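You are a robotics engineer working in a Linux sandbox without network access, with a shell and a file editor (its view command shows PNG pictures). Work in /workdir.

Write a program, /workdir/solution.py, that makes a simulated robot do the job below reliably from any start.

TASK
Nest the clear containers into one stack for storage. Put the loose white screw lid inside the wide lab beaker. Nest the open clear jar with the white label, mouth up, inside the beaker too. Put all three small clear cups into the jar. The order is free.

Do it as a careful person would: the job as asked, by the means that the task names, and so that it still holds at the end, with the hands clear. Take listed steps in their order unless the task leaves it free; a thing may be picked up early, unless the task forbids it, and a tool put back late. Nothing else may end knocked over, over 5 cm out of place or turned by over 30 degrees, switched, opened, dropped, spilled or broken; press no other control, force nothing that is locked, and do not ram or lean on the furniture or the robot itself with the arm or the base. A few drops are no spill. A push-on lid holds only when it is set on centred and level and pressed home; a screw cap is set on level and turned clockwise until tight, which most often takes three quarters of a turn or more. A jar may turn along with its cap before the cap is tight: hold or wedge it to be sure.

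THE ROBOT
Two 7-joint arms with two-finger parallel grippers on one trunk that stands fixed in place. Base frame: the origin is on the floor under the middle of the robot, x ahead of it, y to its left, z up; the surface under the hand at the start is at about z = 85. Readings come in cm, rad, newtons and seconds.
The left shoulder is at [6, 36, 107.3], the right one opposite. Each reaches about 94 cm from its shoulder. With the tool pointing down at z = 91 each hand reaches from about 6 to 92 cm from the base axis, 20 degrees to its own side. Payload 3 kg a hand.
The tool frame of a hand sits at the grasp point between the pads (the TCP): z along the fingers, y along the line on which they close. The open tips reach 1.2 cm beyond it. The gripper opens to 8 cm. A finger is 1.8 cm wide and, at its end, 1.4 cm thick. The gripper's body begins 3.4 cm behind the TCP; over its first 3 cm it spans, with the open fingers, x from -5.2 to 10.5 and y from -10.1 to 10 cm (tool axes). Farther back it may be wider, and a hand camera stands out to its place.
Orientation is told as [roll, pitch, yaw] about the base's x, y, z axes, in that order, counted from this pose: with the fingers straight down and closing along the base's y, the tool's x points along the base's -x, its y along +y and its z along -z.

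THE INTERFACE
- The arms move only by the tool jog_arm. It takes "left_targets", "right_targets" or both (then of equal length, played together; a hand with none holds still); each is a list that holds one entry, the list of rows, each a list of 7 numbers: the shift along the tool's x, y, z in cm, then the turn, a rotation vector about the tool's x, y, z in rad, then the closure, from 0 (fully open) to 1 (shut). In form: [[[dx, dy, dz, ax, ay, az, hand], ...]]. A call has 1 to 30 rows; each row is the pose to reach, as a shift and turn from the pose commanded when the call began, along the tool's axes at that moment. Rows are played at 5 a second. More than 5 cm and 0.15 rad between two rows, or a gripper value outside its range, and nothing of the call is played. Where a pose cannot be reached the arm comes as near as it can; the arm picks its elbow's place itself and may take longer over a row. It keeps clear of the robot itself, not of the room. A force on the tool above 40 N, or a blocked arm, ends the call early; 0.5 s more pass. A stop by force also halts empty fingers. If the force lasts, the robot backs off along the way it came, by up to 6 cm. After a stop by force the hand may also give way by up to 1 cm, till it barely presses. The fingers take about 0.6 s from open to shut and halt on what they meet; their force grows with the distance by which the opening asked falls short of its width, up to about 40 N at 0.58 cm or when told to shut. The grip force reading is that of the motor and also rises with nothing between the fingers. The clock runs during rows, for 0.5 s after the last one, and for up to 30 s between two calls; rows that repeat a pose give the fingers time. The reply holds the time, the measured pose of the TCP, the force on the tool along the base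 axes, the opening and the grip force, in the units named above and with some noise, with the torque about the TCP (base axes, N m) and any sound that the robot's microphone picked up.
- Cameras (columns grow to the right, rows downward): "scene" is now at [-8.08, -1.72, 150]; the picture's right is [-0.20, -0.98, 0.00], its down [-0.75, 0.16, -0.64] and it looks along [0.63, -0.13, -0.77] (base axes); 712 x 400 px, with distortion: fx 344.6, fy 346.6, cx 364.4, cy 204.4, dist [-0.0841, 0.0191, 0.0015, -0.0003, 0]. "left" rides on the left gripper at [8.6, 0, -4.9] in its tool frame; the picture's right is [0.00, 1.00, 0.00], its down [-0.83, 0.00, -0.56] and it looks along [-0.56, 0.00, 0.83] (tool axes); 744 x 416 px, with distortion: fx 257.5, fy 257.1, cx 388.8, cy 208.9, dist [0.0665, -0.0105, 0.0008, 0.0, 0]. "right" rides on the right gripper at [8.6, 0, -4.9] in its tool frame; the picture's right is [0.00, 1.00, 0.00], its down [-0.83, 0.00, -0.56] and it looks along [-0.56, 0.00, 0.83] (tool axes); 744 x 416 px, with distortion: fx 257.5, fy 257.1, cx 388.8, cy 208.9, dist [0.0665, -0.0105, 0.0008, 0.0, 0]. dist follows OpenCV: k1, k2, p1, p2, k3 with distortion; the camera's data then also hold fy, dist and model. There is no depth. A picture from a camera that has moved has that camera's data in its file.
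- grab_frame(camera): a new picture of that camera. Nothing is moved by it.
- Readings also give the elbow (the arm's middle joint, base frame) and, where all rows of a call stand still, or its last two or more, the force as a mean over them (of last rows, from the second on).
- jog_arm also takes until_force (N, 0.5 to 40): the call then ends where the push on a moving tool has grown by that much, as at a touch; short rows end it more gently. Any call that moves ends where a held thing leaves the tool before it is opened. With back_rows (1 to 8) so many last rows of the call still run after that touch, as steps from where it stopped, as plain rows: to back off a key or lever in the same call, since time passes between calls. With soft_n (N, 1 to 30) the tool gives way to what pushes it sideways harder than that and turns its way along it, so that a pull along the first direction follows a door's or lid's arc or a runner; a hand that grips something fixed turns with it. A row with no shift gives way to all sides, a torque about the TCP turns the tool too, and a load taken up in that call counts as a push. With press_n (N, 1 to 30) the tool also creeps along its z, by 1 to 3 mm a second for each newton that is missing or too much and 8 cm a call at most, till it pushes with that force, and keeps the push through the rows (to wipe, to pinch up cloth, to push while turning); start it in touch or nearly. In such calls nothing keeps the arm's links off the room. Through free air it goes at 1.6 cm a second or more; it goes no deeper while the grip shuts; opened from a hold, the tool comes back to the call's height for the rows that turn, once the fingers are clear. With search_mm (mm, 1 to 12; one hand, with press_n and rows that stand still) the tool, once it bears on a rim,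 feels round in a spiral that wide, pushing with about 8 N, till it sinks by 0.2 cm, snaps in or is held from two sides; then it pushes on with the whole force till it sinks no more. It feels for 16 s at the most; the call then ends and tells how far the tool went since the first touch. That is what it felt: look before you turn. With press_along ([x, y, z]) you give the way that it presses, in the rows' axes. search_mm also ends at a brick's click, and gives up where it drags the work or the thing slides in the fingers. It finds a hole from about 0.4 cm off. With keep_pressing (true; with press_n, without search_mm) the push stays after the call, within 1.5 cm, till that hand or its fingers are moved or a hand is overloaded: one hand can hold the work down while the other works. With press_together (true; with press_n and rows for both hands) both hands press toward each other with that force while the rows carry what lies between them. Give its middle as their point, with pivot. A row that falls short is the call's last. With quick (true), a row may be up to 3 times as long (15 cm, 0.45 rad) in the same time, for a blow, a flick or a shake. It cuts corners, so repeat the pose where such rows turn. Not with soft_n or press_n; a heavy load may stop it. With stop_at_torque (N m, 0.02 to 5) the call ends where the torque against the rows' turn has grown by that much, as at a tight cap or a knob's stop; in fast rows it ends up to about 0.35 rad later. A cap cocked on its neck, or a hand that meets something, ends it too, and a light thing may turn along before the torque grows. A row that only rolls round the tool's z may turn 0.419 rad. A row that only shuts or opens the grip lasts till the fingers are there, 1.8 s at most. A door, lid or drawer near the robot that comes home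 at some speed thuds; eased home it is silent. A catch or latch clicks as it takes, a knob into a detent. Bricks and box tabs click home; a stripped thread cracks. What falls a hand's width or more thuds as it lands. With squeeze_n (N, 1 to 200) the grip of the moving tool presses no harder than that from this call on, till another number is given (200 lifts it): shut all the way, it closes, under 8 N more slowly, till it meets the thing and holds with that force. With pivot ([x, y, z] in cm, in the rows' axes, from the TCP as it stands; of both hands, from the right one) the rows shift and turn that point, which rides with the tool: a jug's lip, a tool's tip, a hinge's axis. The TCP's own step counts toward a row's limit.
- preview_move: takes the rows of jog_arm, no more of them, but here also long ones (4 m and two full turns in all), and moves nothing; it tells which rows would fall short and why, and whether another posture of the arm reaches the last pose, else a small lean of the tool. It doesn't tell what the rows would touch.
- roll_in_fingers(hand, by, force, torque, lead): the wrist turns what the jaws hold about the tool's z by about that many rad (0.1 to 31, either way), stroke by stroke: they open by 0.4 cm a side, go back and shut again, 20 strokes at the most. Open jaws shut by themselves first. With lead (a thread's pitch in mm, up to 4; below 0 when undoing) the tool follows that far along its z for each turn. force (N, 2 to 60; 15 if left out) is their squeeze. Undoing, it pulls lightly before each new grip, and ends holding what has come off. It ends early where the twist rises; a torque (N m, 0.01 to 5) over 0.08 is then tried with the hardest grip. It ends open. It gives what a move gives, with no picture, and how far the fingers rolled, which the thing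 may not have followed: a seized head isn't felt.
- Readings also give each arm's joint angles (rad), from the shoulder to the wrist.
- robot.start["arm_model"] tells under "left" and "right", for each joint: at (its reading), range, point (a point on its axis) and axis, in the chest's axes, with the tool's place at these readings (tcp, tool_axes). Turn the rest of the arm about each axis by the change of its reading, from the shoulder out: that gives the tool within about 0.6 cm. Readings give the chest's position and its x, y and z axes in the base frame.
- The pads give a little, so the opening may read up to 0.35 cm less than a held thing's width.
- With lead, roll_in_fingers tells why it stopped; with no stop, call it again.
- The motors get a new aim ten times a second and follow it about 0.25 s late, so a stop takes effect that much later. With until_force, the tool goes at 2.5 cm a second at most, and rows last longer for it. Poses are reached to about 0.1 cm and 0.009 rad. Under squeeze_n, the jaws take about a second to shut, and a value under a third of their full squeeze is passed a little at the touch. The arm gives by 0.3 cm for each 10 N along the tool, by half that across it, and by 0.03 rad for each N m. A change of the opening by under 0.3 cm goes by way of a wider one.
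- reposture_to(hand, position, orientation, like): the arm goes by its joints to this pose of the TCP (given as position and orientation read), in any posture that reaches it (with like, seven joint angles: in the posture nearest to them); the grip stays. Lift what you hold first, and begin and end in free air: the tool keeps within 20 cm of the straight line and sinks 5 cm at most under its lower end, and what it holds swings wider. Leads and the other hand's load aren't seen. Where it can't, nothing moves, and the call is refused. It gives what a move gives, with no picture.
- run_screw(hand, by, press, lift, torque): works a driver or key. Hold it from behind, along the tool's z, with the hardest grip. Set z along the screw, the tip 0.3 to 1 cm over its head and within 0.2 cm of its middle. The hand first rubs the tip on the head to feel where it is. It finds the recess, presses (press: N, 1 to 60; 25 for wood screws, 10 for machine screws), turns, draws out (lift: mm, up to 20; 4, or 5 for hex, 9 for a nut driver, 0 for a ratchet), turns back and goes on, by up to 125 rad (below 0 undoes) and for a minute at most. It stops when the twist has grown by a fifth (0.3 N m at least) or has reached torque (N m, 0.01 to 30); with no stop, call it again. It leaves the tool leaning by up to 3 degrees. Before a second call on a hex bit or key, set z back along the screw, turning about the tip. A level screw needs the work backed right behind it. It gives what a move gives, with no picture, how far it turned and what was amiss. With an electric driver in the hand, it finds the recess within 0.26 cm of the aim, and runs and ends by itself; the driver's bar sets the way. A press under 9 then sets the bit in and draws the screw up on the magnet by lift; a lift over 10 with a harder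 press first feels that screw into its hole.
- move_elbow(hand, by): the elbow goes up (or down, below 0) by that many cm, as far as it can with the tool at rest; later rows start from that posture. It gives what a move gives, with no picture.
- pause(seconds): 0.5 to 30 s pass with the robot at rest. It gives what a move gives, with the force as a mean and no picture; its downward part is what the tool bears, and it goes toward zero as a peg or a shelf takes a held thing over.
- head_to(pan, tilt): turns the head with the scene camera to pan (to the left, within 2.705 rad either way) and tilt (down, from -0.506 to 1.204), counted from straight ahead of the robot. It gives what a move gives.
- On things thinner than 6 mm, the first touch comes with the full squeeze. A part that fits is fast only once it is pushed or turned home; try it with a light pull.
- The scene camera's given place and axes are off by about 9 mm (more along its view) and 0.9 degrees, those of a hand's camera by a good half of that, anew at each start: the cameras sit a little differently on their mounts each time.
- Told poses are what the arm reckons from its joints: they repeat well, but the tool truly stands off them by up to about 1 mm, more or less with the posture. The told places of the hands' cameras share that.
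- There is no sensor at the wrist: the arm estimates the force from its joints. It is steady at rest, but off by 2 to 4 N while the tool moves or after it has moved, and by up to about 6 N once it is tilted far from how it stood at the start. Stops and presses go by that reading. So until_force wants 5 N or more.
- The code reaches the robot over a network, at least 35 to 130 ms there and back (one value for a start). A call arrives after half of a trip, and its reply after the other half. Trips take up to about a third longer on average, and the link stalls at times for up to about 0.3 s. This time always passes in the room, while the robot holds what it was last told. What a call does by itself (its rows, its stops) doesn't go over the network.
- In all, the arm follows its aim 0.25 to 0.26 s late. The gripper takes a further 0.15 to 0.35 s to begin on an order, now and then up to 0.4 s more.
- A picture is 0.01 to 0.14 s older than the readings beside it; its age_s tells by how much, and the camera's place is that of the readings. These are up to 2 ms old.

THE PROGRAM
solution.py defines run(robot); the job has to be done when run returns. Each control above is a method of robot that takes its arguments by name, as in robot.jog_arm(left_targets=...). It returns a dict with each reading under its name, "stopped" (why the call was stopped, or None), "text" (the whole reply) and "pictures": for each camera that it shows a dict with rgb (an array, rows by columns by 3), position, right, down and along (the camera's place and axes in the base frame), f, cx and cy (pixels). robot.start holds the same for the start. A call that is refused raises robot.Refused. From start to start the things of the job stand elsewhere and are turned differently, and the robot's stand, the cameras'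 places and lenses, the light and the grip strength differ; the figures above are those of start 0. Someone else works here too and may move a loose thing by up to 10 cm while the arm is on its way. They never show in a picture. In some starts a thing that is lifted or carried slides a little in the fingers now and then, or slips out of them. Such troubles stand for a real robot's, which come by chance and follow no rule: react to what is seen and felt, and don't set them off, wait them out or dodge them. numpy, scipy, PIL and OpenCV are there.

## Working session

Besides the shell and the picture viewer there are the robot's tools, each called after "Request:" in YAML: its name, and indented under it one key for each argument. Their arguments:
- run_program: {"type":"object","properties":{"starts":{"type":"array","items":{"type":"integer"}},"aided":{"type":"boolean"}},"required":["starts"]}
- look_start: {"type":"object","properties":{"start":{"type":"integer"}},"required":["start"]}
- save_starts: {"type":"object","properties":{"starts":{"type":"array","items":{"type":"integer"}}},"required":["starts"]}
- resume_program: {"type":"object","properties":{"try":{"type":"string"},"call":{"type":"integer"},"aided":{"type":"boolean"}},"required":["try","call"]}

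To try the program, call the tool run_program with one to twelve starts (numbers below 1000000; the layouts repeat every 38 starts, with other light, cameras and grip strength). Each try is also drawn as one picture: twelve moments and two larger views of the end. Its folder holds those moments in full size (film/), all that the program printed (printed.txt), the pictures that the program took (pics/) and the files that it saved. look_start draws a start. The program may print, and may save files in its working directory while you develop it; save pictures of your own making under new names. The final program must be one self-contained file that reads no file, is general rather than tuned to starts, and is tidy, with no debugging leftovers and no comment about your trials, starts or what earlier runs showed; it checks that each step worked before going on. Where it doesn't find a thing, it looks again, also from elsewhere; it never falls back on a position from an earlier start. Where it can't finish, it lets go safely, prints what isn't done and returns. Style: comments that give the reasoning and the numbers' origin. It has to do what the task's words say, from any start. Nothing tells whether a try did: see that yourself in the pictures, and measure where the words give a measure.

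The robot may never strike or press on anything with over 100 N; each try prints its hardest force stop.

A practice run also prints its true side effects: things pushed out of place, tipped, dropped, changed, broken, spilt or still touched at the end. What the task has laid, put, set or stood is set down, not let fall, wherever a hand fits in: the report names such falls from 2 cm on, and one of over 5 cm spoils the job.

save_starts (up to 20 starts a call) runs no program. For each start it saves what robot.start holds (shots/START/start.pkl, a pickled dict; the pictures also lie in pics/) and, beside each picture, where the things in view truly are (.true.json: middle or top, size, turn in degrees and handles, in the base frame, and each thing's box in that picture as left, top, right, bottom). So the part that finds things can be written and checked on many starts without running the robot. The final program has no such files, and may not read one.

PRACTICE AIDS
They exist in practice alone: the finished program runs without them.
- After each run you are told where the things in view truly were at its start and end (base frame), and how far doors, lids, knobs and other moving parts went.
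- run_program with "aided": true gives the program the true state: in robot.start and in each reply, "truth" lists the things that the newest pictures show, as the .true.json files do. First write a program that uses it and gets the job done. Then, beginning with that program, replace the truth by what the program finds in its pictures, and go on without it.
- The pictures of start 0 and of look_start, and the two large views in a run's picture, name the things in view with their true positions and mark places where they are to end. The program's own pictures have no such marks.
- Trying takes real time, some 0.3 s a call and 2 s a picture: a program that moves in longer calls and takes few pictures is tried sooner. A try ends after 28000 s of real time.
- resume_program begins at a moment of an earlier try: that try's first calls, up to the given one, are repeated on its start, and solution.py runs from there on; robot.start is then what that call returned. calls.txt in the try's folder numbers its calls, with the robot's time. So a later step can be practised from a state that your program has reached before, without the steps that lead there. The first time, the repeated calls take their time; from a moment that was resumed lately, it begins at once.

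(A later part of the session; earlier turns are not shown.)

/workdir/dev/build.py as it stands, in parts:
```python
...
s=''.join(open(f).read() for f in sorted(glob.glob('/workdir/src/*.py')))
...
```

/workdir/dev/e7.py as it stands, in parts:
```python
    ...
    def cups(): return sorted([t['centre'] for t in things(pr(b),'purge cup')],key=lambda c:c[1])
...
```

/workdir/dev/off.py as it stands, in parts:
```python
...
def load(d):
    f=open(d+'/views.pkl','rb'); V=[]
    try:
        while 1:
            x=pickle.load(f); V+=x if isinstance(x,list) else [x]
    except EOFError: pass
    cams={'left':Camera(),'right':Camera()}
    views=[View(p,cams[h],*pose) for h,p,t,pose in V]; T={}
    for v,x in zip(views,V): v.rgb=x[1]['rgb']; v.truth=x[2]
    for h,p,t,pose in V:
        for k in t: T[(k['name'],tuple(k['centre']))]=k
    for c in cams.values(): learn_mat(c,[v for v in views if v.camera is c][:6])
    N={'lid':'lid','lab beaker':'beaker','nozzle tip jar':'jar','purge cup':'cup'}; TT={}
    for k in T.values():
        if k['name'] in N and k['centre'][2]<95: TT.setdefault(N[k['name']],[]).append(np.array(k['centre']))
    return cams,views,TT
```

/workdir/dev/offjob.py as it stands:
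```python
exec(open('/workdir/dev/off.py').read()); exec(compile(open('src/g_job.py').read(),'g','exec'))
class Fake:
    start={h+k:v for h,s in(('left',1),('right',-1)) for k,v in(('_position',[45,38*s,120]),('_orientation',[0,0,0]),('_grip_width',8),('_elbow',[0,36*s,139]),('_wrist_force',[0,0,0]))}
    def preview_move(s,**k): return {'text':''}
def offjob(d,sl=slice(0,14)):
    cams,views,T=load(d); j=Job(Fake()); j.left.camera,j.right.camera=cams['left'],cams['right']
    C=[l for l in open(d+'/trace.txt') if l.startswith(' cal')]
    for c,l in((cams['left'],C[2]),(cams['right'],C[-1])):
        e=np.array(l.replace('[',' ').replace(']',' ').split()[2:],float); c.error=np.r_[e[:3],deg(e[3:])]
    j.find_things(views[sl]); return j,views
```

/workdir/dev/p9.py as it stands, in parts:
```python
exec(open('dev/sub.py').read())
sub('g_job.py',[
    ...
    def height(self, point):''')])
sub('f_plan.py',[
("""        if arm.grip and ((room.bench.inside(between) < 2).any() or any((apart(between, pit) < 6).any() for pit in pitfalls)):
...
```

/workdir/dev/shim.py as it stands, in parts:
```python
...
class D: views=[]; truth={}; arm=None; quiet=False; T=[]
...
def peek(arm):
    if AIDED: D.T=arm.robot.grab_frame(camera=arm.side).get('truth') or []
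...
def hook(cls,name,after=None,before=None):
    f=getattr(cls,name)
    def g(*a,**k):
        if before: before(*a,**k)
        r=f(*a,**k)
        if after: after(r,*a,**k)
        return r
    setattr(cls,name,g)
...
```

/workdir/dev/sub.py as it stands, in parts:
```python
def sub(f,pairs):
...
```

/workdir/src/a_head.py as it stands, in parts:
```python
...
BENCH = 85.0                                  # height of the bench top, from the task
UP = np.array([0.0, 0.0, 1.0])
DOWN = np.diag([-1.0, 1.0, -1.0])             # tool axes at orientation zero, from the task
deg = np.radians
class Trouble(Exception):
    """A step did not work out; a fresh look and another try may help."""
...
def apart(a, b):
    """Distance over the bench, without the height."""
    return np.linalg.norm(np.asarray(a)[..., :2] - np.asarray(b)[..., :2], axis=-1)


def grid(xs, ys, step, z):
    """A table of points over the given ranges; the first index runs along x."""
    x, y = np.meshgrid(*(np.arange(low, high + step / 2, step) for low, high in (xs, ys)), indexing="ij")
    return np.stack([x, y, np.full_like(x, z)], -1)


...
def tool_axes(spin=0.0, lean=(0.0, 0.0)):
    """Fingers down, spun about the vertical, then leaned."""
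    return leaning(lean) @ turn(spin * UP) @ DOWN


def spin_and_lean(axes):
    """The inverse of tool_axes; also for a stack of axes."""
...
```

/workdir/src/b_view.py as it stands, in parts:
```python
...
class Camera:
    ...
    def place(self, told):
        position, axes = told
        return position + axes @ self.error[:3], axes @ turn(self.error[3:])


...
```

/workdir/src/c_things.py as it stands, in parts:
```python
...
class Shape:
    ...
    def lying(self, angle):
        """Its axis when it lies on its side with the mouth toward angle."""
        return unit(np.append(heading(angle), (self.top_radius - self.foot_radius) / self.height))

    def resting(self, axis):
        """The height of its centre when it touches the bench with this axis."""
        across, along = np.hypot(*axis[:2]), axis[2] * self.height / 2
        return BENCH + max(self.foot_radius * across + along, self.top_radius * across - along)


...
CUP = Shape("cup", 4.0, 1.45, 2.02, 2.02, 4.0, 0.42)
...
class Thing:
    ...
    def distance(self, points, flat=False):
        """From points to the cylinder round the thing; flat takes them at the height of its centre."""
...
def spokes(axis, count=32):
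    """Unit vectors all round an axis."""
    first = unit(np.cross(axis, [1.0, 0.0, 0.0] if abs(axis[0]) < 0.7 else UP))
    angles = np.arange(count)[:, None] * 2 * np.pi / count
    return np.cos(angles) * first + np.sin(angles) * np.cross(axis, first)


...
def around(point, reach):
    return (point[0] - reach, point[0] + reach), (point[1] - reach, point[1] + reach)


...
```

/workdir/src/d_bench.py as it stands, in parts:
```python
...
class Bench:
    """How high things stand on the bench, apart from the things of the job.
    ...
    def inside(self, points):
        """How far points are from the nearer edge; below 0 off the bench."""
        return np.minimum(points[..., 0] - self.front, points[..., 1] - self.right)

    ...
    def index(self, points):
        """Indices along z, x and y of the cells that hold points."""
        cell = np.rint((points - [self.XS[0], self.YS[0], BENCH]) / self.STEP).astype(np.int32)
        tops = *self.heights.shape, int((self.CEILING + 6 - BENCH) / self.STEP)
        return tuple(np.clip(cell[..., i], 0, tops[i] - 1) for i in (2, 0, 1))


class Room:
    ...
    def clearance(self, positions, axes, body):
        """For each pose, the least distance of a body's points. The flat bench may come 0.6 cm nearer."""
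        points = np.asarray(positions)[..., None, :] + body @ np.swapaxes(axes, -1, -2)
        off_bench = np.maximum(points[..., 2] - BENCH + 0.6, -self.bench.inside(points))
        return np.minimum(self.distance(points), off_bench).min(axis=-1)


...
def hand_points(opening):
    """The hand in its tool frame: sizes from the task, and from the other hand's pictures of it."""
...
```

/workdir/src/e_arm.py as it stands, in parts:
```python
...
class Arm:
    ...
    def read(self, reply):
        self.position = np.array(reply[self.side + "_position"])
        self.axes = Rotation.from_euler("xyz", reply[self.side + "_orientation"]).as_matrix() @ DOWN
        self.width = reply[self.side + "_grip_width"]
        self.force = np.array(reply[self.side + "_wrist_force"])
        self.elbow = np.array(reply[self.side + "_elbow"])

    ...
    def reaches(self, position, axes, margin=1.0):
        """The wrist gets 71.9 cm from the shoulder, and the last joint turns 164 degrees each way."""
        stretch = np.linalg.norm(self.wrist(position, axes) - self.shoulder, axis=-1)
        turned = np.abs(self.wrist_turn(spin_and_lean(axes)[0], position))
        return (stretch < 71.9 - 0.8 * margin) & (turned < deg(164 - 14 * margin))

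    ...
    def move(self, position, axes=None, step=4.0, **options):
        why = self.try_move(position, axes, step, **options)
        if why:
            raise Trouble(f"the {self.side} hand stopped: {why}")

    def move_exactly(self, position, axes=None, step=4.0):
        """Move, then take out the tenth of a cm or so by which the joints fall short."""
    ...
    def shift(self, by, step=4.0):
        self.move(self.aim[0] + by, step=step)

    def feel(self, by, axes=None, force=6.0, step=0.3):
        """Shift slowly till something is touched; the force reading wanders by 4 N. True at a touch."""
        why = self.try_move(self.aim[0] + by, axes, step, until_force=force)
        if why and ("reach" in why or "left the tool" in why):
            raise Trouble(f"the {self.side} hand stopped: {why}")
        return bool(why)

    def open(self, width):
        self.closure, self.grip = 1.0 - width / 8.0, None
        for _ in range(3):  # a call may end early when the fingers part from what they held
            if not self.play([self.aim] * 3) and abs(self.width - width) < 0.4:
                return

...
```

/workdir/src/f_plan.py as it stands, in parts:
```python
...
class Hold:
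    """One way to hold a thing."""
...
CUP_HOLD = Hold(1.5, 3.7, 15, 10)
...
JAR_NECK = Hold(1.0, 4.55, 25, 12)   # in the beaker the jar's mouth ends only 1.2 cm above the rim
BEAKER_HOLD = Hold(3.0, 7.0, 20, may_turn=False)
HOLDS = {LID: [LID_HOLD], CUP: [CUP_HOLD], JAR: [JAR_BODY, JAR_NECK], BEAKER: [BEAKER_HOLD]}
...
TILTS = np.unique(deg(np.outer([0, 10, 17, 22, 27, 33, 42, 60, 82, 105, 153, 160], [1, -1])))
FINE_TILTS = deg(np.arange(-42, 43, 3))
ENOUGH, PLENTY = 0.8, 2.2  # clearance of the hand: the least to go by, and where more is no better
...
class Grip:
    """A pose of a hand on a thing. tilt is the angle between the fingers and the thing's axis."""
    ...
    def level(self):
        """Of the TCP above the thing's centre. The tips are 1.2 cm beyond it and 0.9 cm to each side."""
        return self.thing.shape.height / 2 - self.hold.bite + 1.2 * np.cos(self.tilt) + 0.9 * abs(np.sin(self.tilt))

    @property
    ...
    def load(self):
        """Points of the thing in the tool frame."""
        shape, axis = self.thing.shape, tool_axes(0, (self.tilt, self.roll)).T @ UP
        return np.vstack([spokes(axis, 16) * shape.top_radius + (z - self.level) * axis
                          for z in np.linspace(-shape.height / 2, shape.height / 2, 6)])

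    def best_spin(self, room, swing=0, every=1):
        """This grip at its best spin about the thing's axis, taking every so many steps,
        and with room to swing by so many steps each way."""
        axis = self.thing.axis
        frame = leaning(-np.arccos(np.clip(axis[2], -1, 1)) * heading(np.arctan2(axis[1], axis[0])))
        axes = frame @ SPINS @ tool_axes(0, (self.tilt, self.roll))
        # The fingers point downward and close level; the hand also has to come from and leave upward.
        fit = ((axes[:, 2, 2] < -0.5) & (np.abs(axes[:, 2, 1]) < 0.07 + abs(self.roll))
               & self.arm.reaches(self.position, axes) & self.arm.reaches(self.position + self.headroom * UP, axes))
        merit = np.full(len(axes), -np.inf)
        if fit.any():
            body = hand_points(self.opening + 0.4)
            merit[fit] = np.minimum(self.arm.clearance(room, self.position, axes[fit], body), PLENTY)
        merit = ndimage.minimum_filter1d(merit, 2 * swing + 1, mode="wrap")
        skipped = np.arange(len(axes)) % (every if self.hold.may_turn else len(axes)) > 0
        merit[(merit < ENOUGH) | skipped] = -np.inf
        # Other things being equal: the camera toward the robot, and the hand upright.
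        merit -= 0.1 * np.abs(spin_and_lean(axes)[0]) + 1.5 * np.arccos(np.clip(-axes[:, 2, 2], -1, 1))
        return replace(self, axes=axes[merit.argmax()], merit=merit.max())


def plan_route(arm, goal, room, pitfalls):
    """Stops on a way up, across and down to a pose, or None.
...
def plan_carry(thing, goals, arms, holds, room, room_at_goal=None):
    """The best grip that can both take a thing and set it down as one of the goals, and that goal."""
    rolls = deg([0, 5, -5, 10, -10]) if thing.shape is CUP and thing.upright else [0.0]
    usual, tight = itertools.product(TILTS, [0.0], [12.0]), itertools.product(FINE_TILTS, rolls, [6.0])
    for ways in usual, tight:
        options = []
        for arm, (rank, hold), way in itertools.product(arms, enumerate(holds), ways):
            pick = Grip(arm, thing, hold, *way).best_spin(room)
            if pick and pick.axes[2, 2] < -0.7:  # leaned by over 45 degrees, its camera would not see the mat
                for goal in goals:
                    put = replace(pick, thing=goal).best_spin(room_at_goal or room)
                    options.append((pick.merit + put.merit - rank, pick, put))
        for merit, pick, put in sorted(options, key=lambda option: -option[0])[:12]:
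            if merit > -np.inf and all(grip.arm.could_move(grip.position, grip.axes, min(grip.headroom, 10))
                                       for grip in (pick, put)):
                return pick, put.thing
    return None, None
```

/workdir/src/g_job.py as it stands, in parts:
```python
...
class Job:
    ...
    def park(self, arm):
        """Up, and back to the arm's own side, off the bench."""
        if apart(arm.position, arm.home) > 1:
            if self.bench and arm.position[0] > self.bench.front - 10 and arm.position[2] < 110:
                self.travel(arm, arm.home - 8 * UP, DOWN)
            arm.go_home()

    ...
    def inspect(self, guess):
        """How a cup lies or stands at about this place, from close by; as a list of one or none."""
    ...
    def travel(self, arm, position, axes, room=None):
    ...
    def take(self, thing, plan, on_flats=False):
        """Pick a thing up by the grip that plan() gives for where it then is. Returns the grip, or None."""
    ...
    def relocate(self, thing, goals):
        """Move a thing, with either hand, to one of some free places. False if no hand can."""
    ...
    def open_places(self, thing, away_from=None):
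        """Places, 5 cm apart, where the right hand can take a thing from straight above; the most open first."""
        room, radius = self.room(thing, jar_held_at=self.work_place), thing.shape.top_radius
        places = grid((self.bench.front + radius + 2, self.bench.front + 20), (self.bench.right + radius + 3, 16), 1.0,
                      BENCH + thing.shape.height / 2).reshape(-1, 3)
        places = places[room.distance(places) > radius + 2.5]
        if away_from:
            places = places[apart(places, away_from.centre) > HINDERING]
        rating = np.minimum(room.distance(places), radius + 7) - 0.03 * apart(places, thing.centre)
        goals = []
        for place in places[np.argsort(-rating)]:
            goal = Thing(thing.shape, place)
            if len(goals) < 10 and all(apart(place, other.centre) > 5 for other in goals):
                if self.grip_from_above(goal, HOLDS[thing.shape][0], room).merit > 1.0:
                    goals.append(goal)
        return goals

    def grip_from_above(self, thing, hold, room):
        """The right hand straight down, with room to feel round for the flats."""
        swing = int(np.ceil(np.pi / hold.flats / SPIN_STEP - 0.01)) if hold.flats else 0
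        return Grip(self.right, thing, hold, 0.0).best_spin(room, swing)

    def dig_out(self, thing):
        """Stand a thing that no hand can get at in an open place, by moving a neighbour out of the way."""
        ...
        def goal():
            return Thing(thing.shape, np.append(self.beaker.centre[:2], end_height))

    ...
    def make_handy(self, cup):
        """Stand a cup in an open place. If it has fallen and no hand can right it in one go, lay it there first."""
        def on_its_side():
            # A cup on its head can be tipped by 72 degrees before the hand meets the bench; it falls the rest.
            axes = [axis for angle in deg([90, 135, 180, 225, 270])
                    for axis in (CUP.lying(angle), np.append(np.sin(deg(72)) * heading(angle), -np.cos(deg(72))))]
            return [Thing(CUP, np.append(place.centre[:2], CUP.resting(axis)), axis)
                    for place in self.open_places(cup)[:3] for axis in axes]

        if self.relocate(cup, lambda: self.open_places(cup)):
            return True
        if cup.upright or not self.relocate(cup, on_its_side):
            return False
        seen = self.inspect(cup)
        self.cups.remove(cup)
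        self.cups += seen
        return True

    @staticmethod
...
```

View /workdir/v/h.png

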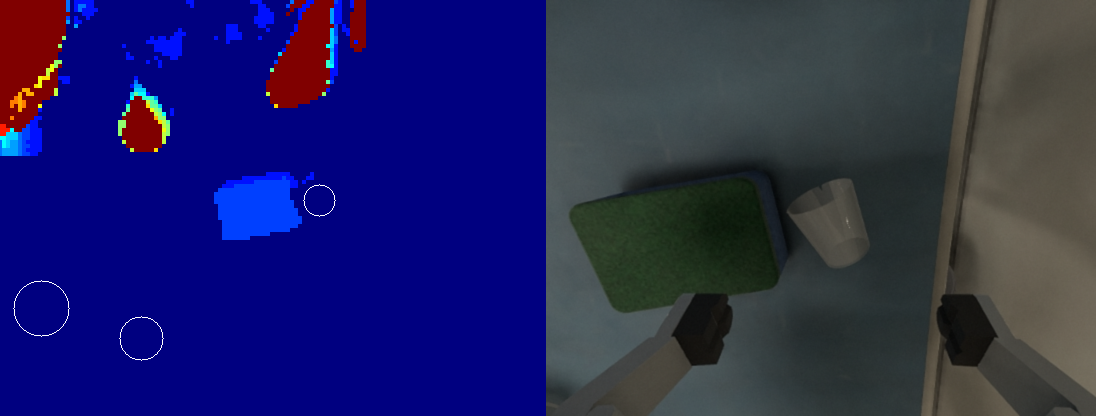

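```bash
cd /workdir; cp -r src dev/src_v3; cat > dev/p10.py <<'E'
exec(open('dev/sub.py').read())
sub('f_plan.py',[
("FINE_TILTS = deg(np.arange(-42, 43, 3))","FINE_TILTS = deg(np.arange(-117, 118, 3))"),
("BEAKER_HOLD = ","STRADDLE = Hold(3.0, 0.0, 0)         # no grip: the tips, a little apart, rest on a lying cup\nBEAKER_HOLD = "),
("""        return self.thing.shape.height / 2 - self.hold.bite + 1.2 * np.cos(self.tilt) + 0.9 * abs(np.sin(self.tilt))
""","""        along = np.cos(self.tilt)
        if along > -0.5:  # keep a lying cup's rim on the pads: squeezed by its taper alone, it creeps out
            along = abs(along)
        return self.thing.shape.height / 2 - self.hold.bite + 1.2 * along + 0.9 * abs(np.sin(self.tilt))
"""),
("""        # The fingers point downward and close level; the hand also has to come from and leave upward.
        fit = ((axes[:, 2, 2] < -0.5) & (np.abs(axes[:, 2, 1]) < 0.07 + abs(self.roll))
               & self.arm.reaches(self.position, axes) & self.arm.reaches(self.position + self.headroom * UP, axes))
""","""        # The fingers point downward and close about level; the hand also has to come from and leave upward.
        fit = ((axes[:, 2, 2] < -0.5) & (np.abs(axes[:, 2, 1]) < 0.25)
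               & self.arm.reaches(self.position, axes) & self.arm.reaches(self.position + self.headroom * UP, axes))
"""),
("""                for goal in goals:
""","""                for order, goal in enumerate(goals):
"""),
("pick.merit + put.merit - rank,","pick.merit + put.merit - rank - 0.08 * order,"),
("set it down as one of the goals, and that goal.","set it down as one of the goals, and that goal.\n\n    Holds and goals are listed best first. Where no usual grip fits, finer ones are tried.\n    "),
])
sub('g_job.py',[
("        rating = np.minimum(room.distance(places), radius + 7) - 0.03 * apart(places, thing.centre)\n",
 "        space = np.minimum(room.distance(places), self.bench.inside(places) + 2)\n"
 "        rating = np.minimum(space, radius + 7) - 0.03 * apart(places, thing.centre)\n"),
("""        if cup.upright or not self.relocate(cup, on_its_side):
            return False
        seen = self.inspect(cup)
        self.cups.remove(cup)
        self.cups += seen
        return True
""",'''        before = replace(cup)
        if cup.upright or not (self.relocate(cup, on_its_side) or self.draw_clear(cup)):
            return False
        seen = self.inspect(cup)
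        if not seen or (apart(seen[0].centre, before.centre) < 1 and seen[0].axis @ before.axis > 0.95):
            raise Trouble("the fallen cup did not come to lie as it should")
        self.cups[self.cups.index(cup)] = seen[0]
        return True

    def draw_clear(self, cup):
        """Rest the finger tips on a fallen cup and draw it from where no finger fits beside it. False if none can."""
        room = self.room(cup)
        ways = 5.0 * spokes(UP, 18)
        ends, halfway = cup.centre + ways, cup.centre + ways / 2
        space = np.min([room.distance(ends), room.distance(halfway) + 2, self.bench.inside(ends) + 1], axis=0)
        way = ways[np.argmax(np.minimum(space, 7) - 0.2 * ways[:, 0])]  # toward the robot, other things being equal
        raised = replace(cup, centre=cup.centre + 2.8 * UP)  # the tips end 1.2 below the TCP and 1.5 above the axis
        rests = [Grip(arm, raised, STRADDLE, tilt, headroom=4.0).best_spin(room)
                 for arm in self.arms for tilt in FINE_TILTS]
        for rest in sorted(filter(None, rests), key=lambda rest: -rest.merit):
            arm, end = rest.arm, rest.position + way
            if arm.reaches(end + 4 * UP, rest.axes) and arm.clearance(room, end, rest.axes, hand_points(2)) > ENOUGH:
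                arm.open(rest.opening)
                self.travel(arm, rest.position + 3 * UP, rest.axes)
                arm.move_exactly(rest.position + 1.5 * UP)
                arm.feel(-2.5 * UP)
                arm.feel(way, force=15.0)
                arm.shift(4 * UP, step=1.0)
                self.park(arm)
                cup.centre = cup.centre + way
                return True
        return False
'''),
])
E
python3 dev/p10.py
cat > dev/t33.py <<'E'
exec(open('/workdir/dev/offjob.py').read())
b=Bench.__new__(Bench); b.cells=grid(b.XS,b.YS,b.STEP,BENCH); b.heights,b.front,b.right,c,ax=pickle.load(open('dev/bench22.pkl','rb'))
j=Job(Fake()); j.bench=b; cup=Thing(CUP,c,ax); j.cups=[cup]
for n in('open','move_exactly','feel','shift'): setattr(Arm,n,lambda s,*a,n=n,**k:print(n,s.side,np.round(a[0],1)))
Job.park=lambda *a:0
Job.travel=lambda s,arm,p,A:print('travel',p.round(1),np.degrees(spin_and_lean(A)[0]).round(),np.degrees(spin_and_lean(A)[1]).round(),plan_route(arm,(p,A),s.room(),[]) is not None)
t=time.time(); print(j.draw_clear(cup),cup.centre,time.time()-t)
goals=[Thing(CUP,np.append(place.centre[:2],CUP.resting(a)),a) for place in j.open_places(cup)[:3] for a in [CUP.lying(x) for x in deg([90,135,180,225,270])]]
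p,g=plan_carry(cup,goals,j.arms,[CUP_HOLD],j.room(cup)); print(p and (np.degrees(p.tilt),p.merit,g),time.time()-t)
E
python3 dev/t33.py; awk 'length>120{print FILENAME": "FNR": "length}' src/*.py
cat > dev/fall2.py <<'E'

import os
def claim():
    for k in range(99):
        try: os.mkdir('/tmp/exp%d'%k); return k
        except FileExistsError: pass
def work(j):
    k=claim()
    if getattr(D,'fell',0):
        print(' resumed')
    else:
        D.fell=1; D.k=k; f,r=j.bench.front,j.bench.right; sp=np.array([f+20.6,r+15.7])
        spot,ang,push=[((f+9,r+18),0,None),((f+12,r+25),300,None),((f+18,r+32),60,None),((f+7,r+8),20,None),
            (sp+[0,-10.5],10,(0,3)),(sp+[-8.5,0],90,(3,0)),(sp+[0,10.5],170,(0,-3)),(sp+[-8.5,-2],270,(3,0)),((f+16,r+38),270,None),((f+10,r+20),None,None)][k%10]
        spot=np.array(spot,float); cup=min(j.cups,key=lambda c:apart(c.centre,spot)); ok=None
        if ang is None:
            g=j.take(cup,lambda:j.grip_from_above(cup,CUP_HOLD,j.room(cup))); j.travel(g.arm,np.append(spot,96),DOWN)
            g.arm.move(g.arm.aim[0],tool_axes(0,deg([50,-10]))); g.arm.open(7.0); j.park(g.arm); raise Trouble('EXP drop')
        room=j.room(cup)
        P=[p for p in grid(*around(spot,4),1.,86.7).reshape(-1,3) if room.distance(p)>4.3]; P.sort(key=lambda p:apart(p,spot))
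        for a in (ang,ang+30,ang-30,ang+180):
            if j.relocate(cup,lambda:[Thing(CUP,p,CUP.lying(deg(a))) for p in P[:8]]): ok=a; break
        print(' EXP',k,ok,cup.centre.round(1))
        if push and ok is not None:
            raised=replace(cup,centre=cup.centre+2.8*UP); rest=max((Grip(arm,raised,STRADDLE,t,headroom=4.).best_spin(j.room(cup)) for arm in j.arms for t in FINE_TILTS),key=lambda g:g.merit)
            way=np.append(push,0)/3*(float(room.distance(cup.centre))-2.2); arm=rest.arm
            arm.open(1.8); j.travel(arm,rest.position+3*UP,rest.axes); arm.move_exactly(rest.position+1.5*UP); arm.feel(-2.5*UP); arm.feel(way,force=15.); arm.shift(4*UP,step=1.); j.park(arm); cup.centre=cup.centre+way; print(' pushed',way.round(1))
        j.cups[j.cups.index(cup)]=j.inspect(cup)[0]
    for _ in range(5):
        L=[c for c in j.cups if not c.upright]
        if not L:
            a=j.right; a.move([58,-10,116],DOWN); peek(a); print(' END',[(np.round(t['centre']).tolist(),t['tilt']) for t in D.T if t['name']=='purge cup']); raise SystemError('stood')
        if not j.make_handy(L[0]): j.dig_out(L[0])
Job.work=work
def _dc(r,j,c): print(' draw',r,c.centre.round(1))
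hook(Job,'draw_clear',_dc)
MAXROUNDS=4
E
sed -i 's/^    k=claim()$//; s/        D.fell=1; D.k=k;/        k=claim(); D.fell=1;/' dev/fall2.py; rm -rf /tmp/exp[0-9]*; python3 dev/build.py hooks fall2
```

```text
open right 1.8
travel [ 86.9 -34.2  92.5] 25.0 [13. -2.] True
move_exactly right [ 86.9 -34.2  91. ]
feel right [-0.  -0.  -2.5]
feel right [-4.3 -2.5  0. ]
shift right [0. 0. 4.]
True [ 82.57612298 -36.69375     86.71764815] 0.419466495513916
(np.float64(82.0), np.float64(0.9305300871213061), Thing(shape=Shape(name='cup', height=4.0, foot_radius=1.45, top_radius=2.02, mark_radius=2.02, mark_height=4.0, convincing=0.42), centre=array([ 75.42      , -34.68      ,  86.71764815]), axis=array([6.06199512e-17, 9.89998933e-01, 1.41074848e-01]), score=0.0)) 0.7712438106536865
```

```bash
cd /workdir && rm -rf /tmp/exp[0-9]* && cat dev/fall2.py && wc -l src/*.py solution.py && tail -20 solution.py
```

```text
import os
def claim():
    for k in range(99):
        try: os.mkdir('/tmp/exp%d'%k); return k
        except FileExistsError: pass
def work(j):

    if getattr(D,'fell',0):
        print(' resumed')
    else:
        k=claim(); D.fell=1; f,r=j.bench.front,j.bench.right; sp=np.array([f+20.6,r+15.7])
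        spot,ang,push=[((f+9,r+18),0,None),((f+12,r+25),300,None),((f+18,r+32),60,None),((f+7,r+8),20,None),
            (sp+[0,-10.5],10,(0,3)),(sp+[-8.5,0],90,(3,0)),(sp+[0,10.5],170,(0,-3)),(sp+[-8.5,-2],270,(3,0)),((f+16,r+38),270,None),((f+10,r+20),None,None)][k%10]
        spot=np.array(spot,float); cup=min(j.cups,key=lambda c:apart(c.centre,spot)); ok=None
        if ang is None:
            g=j.take(cup,lambda:j.grip_from_above(cup,CUP_HOLD,j.room(cup))); j.travel(g.arm,np.append(spot,96),DOWN)
            g.arm.move(g.arm.aim[0],tool_axes(0,deg([50,-10]))); g.arm.open(7.0); j.park(g.arm); raise Trouble('EXP drop')
        room=j.room(cup)
        P=[p for p in grid(*around(spot,4),1.,86.7).reshape(-1,3) if room.distance(p)>4.3]; P.sort(key=lambda p:apart(p,spot))
        for a in (ang,ang+30,ang-30,ang+180):
            if j.relocate(cup,lambda:[Thing(CUP,p,CUP.lying(deg(a))) for p in P[:8]]): ok=a; break
        print(' EXP',k,ok,cup.centre.round(1))
        if push and ok is not None:
            raised=replace(cup,centre=cup.centre+2.8*UP); rest=max((Grip(arm,raised,STRADDLE,t,headroom=4.).best_spin(j.room(cup)) for arm in j.arms for t in FINE_TILTS),key=lambda g:g.merit)
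            way=np.append(push,0)/3*(float(room.distance(cup.centre))-2.2); arm=rest.arm
            arm.open(1.8); j.travel(arm,rest.position+3*UP,rest.axes); arm.move_exactly(rest.position+1.5*UP); arm.feel(-2.5*UP); arm.feel(way,force=15.); arm.shift(4*UP,step=1.); j.park(arm); cup.centre=cup.centre+way; print(' pushed',way.round(1))
        j.cups[j.cups.index(cup)]=j.inspect(cup)[0]
    for _ in range(5):
        L=[c for c in j.cups if not c.upright]
        if not L:
            a=j.right; a.move([58,-10,116],DOWN); peek(a); print(' END',[(np.round(t['centre']).tolist(),t['tilt']) for t in D.T if t['name']=='purge cup']); raise SystemError('stood')
        if not j.make_handy(L[0]): j.dig_out(L[0])
Job.work=work
def _dc(r,j,c): print(' draw',r,c.centre.round(1))
hook(Job,'draw_clear',_dc)
MAXROUNDS=4
    71 src/a_head.py
    83 src/b_view.py
   219 src/c_things.py
   109 src/d_bench.py
   154 src/e_arm.py
   149 src/f_plan.py
   728 src/g_job.py
  1574 solution.py
  3087 total
    while f and len(n)<3:
        if f.f_code.co_name not in('g','try_move','move','play'): n.append(f.f_code.co_name)
        f=f.f_back
    sp,l=spin_and_lean(a.axes)
    print(a.robot.calls,a.side[0],'%.2f %.2f %.2f s%.0f l%.0f,%.0f w%.2f f%.0f,%.0f,%.0f'%(*a.position,*np.degrees([sp,*l]),a.width,*a.force),'e%.0f'%np.degrees(a.swivel()),'<'.join(n),(r or '')[:60],file=TR,flush=True)
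    return r
Arm.play=play
class Counted:
    def __init__(s,r): s.r=r; s.calls=0; s.start=r.start; s.Refused=r.Refused
    def __getattr__(s,n):
        def f(**k): s.calls+=1; return getattr(s.r,n)(**k)
        return f
exec(HOOKS)
_run=run
def run(robot):
    global AIDED
    AIDED='truth' in robot.start
    try: _run(Counted(robot))
    except SystemError as e: print('CUT',e)
    finally: import resource; print('mem',resource.getrusage(resource.RUSAGE_SELF).ru_maxrss//1024)
```

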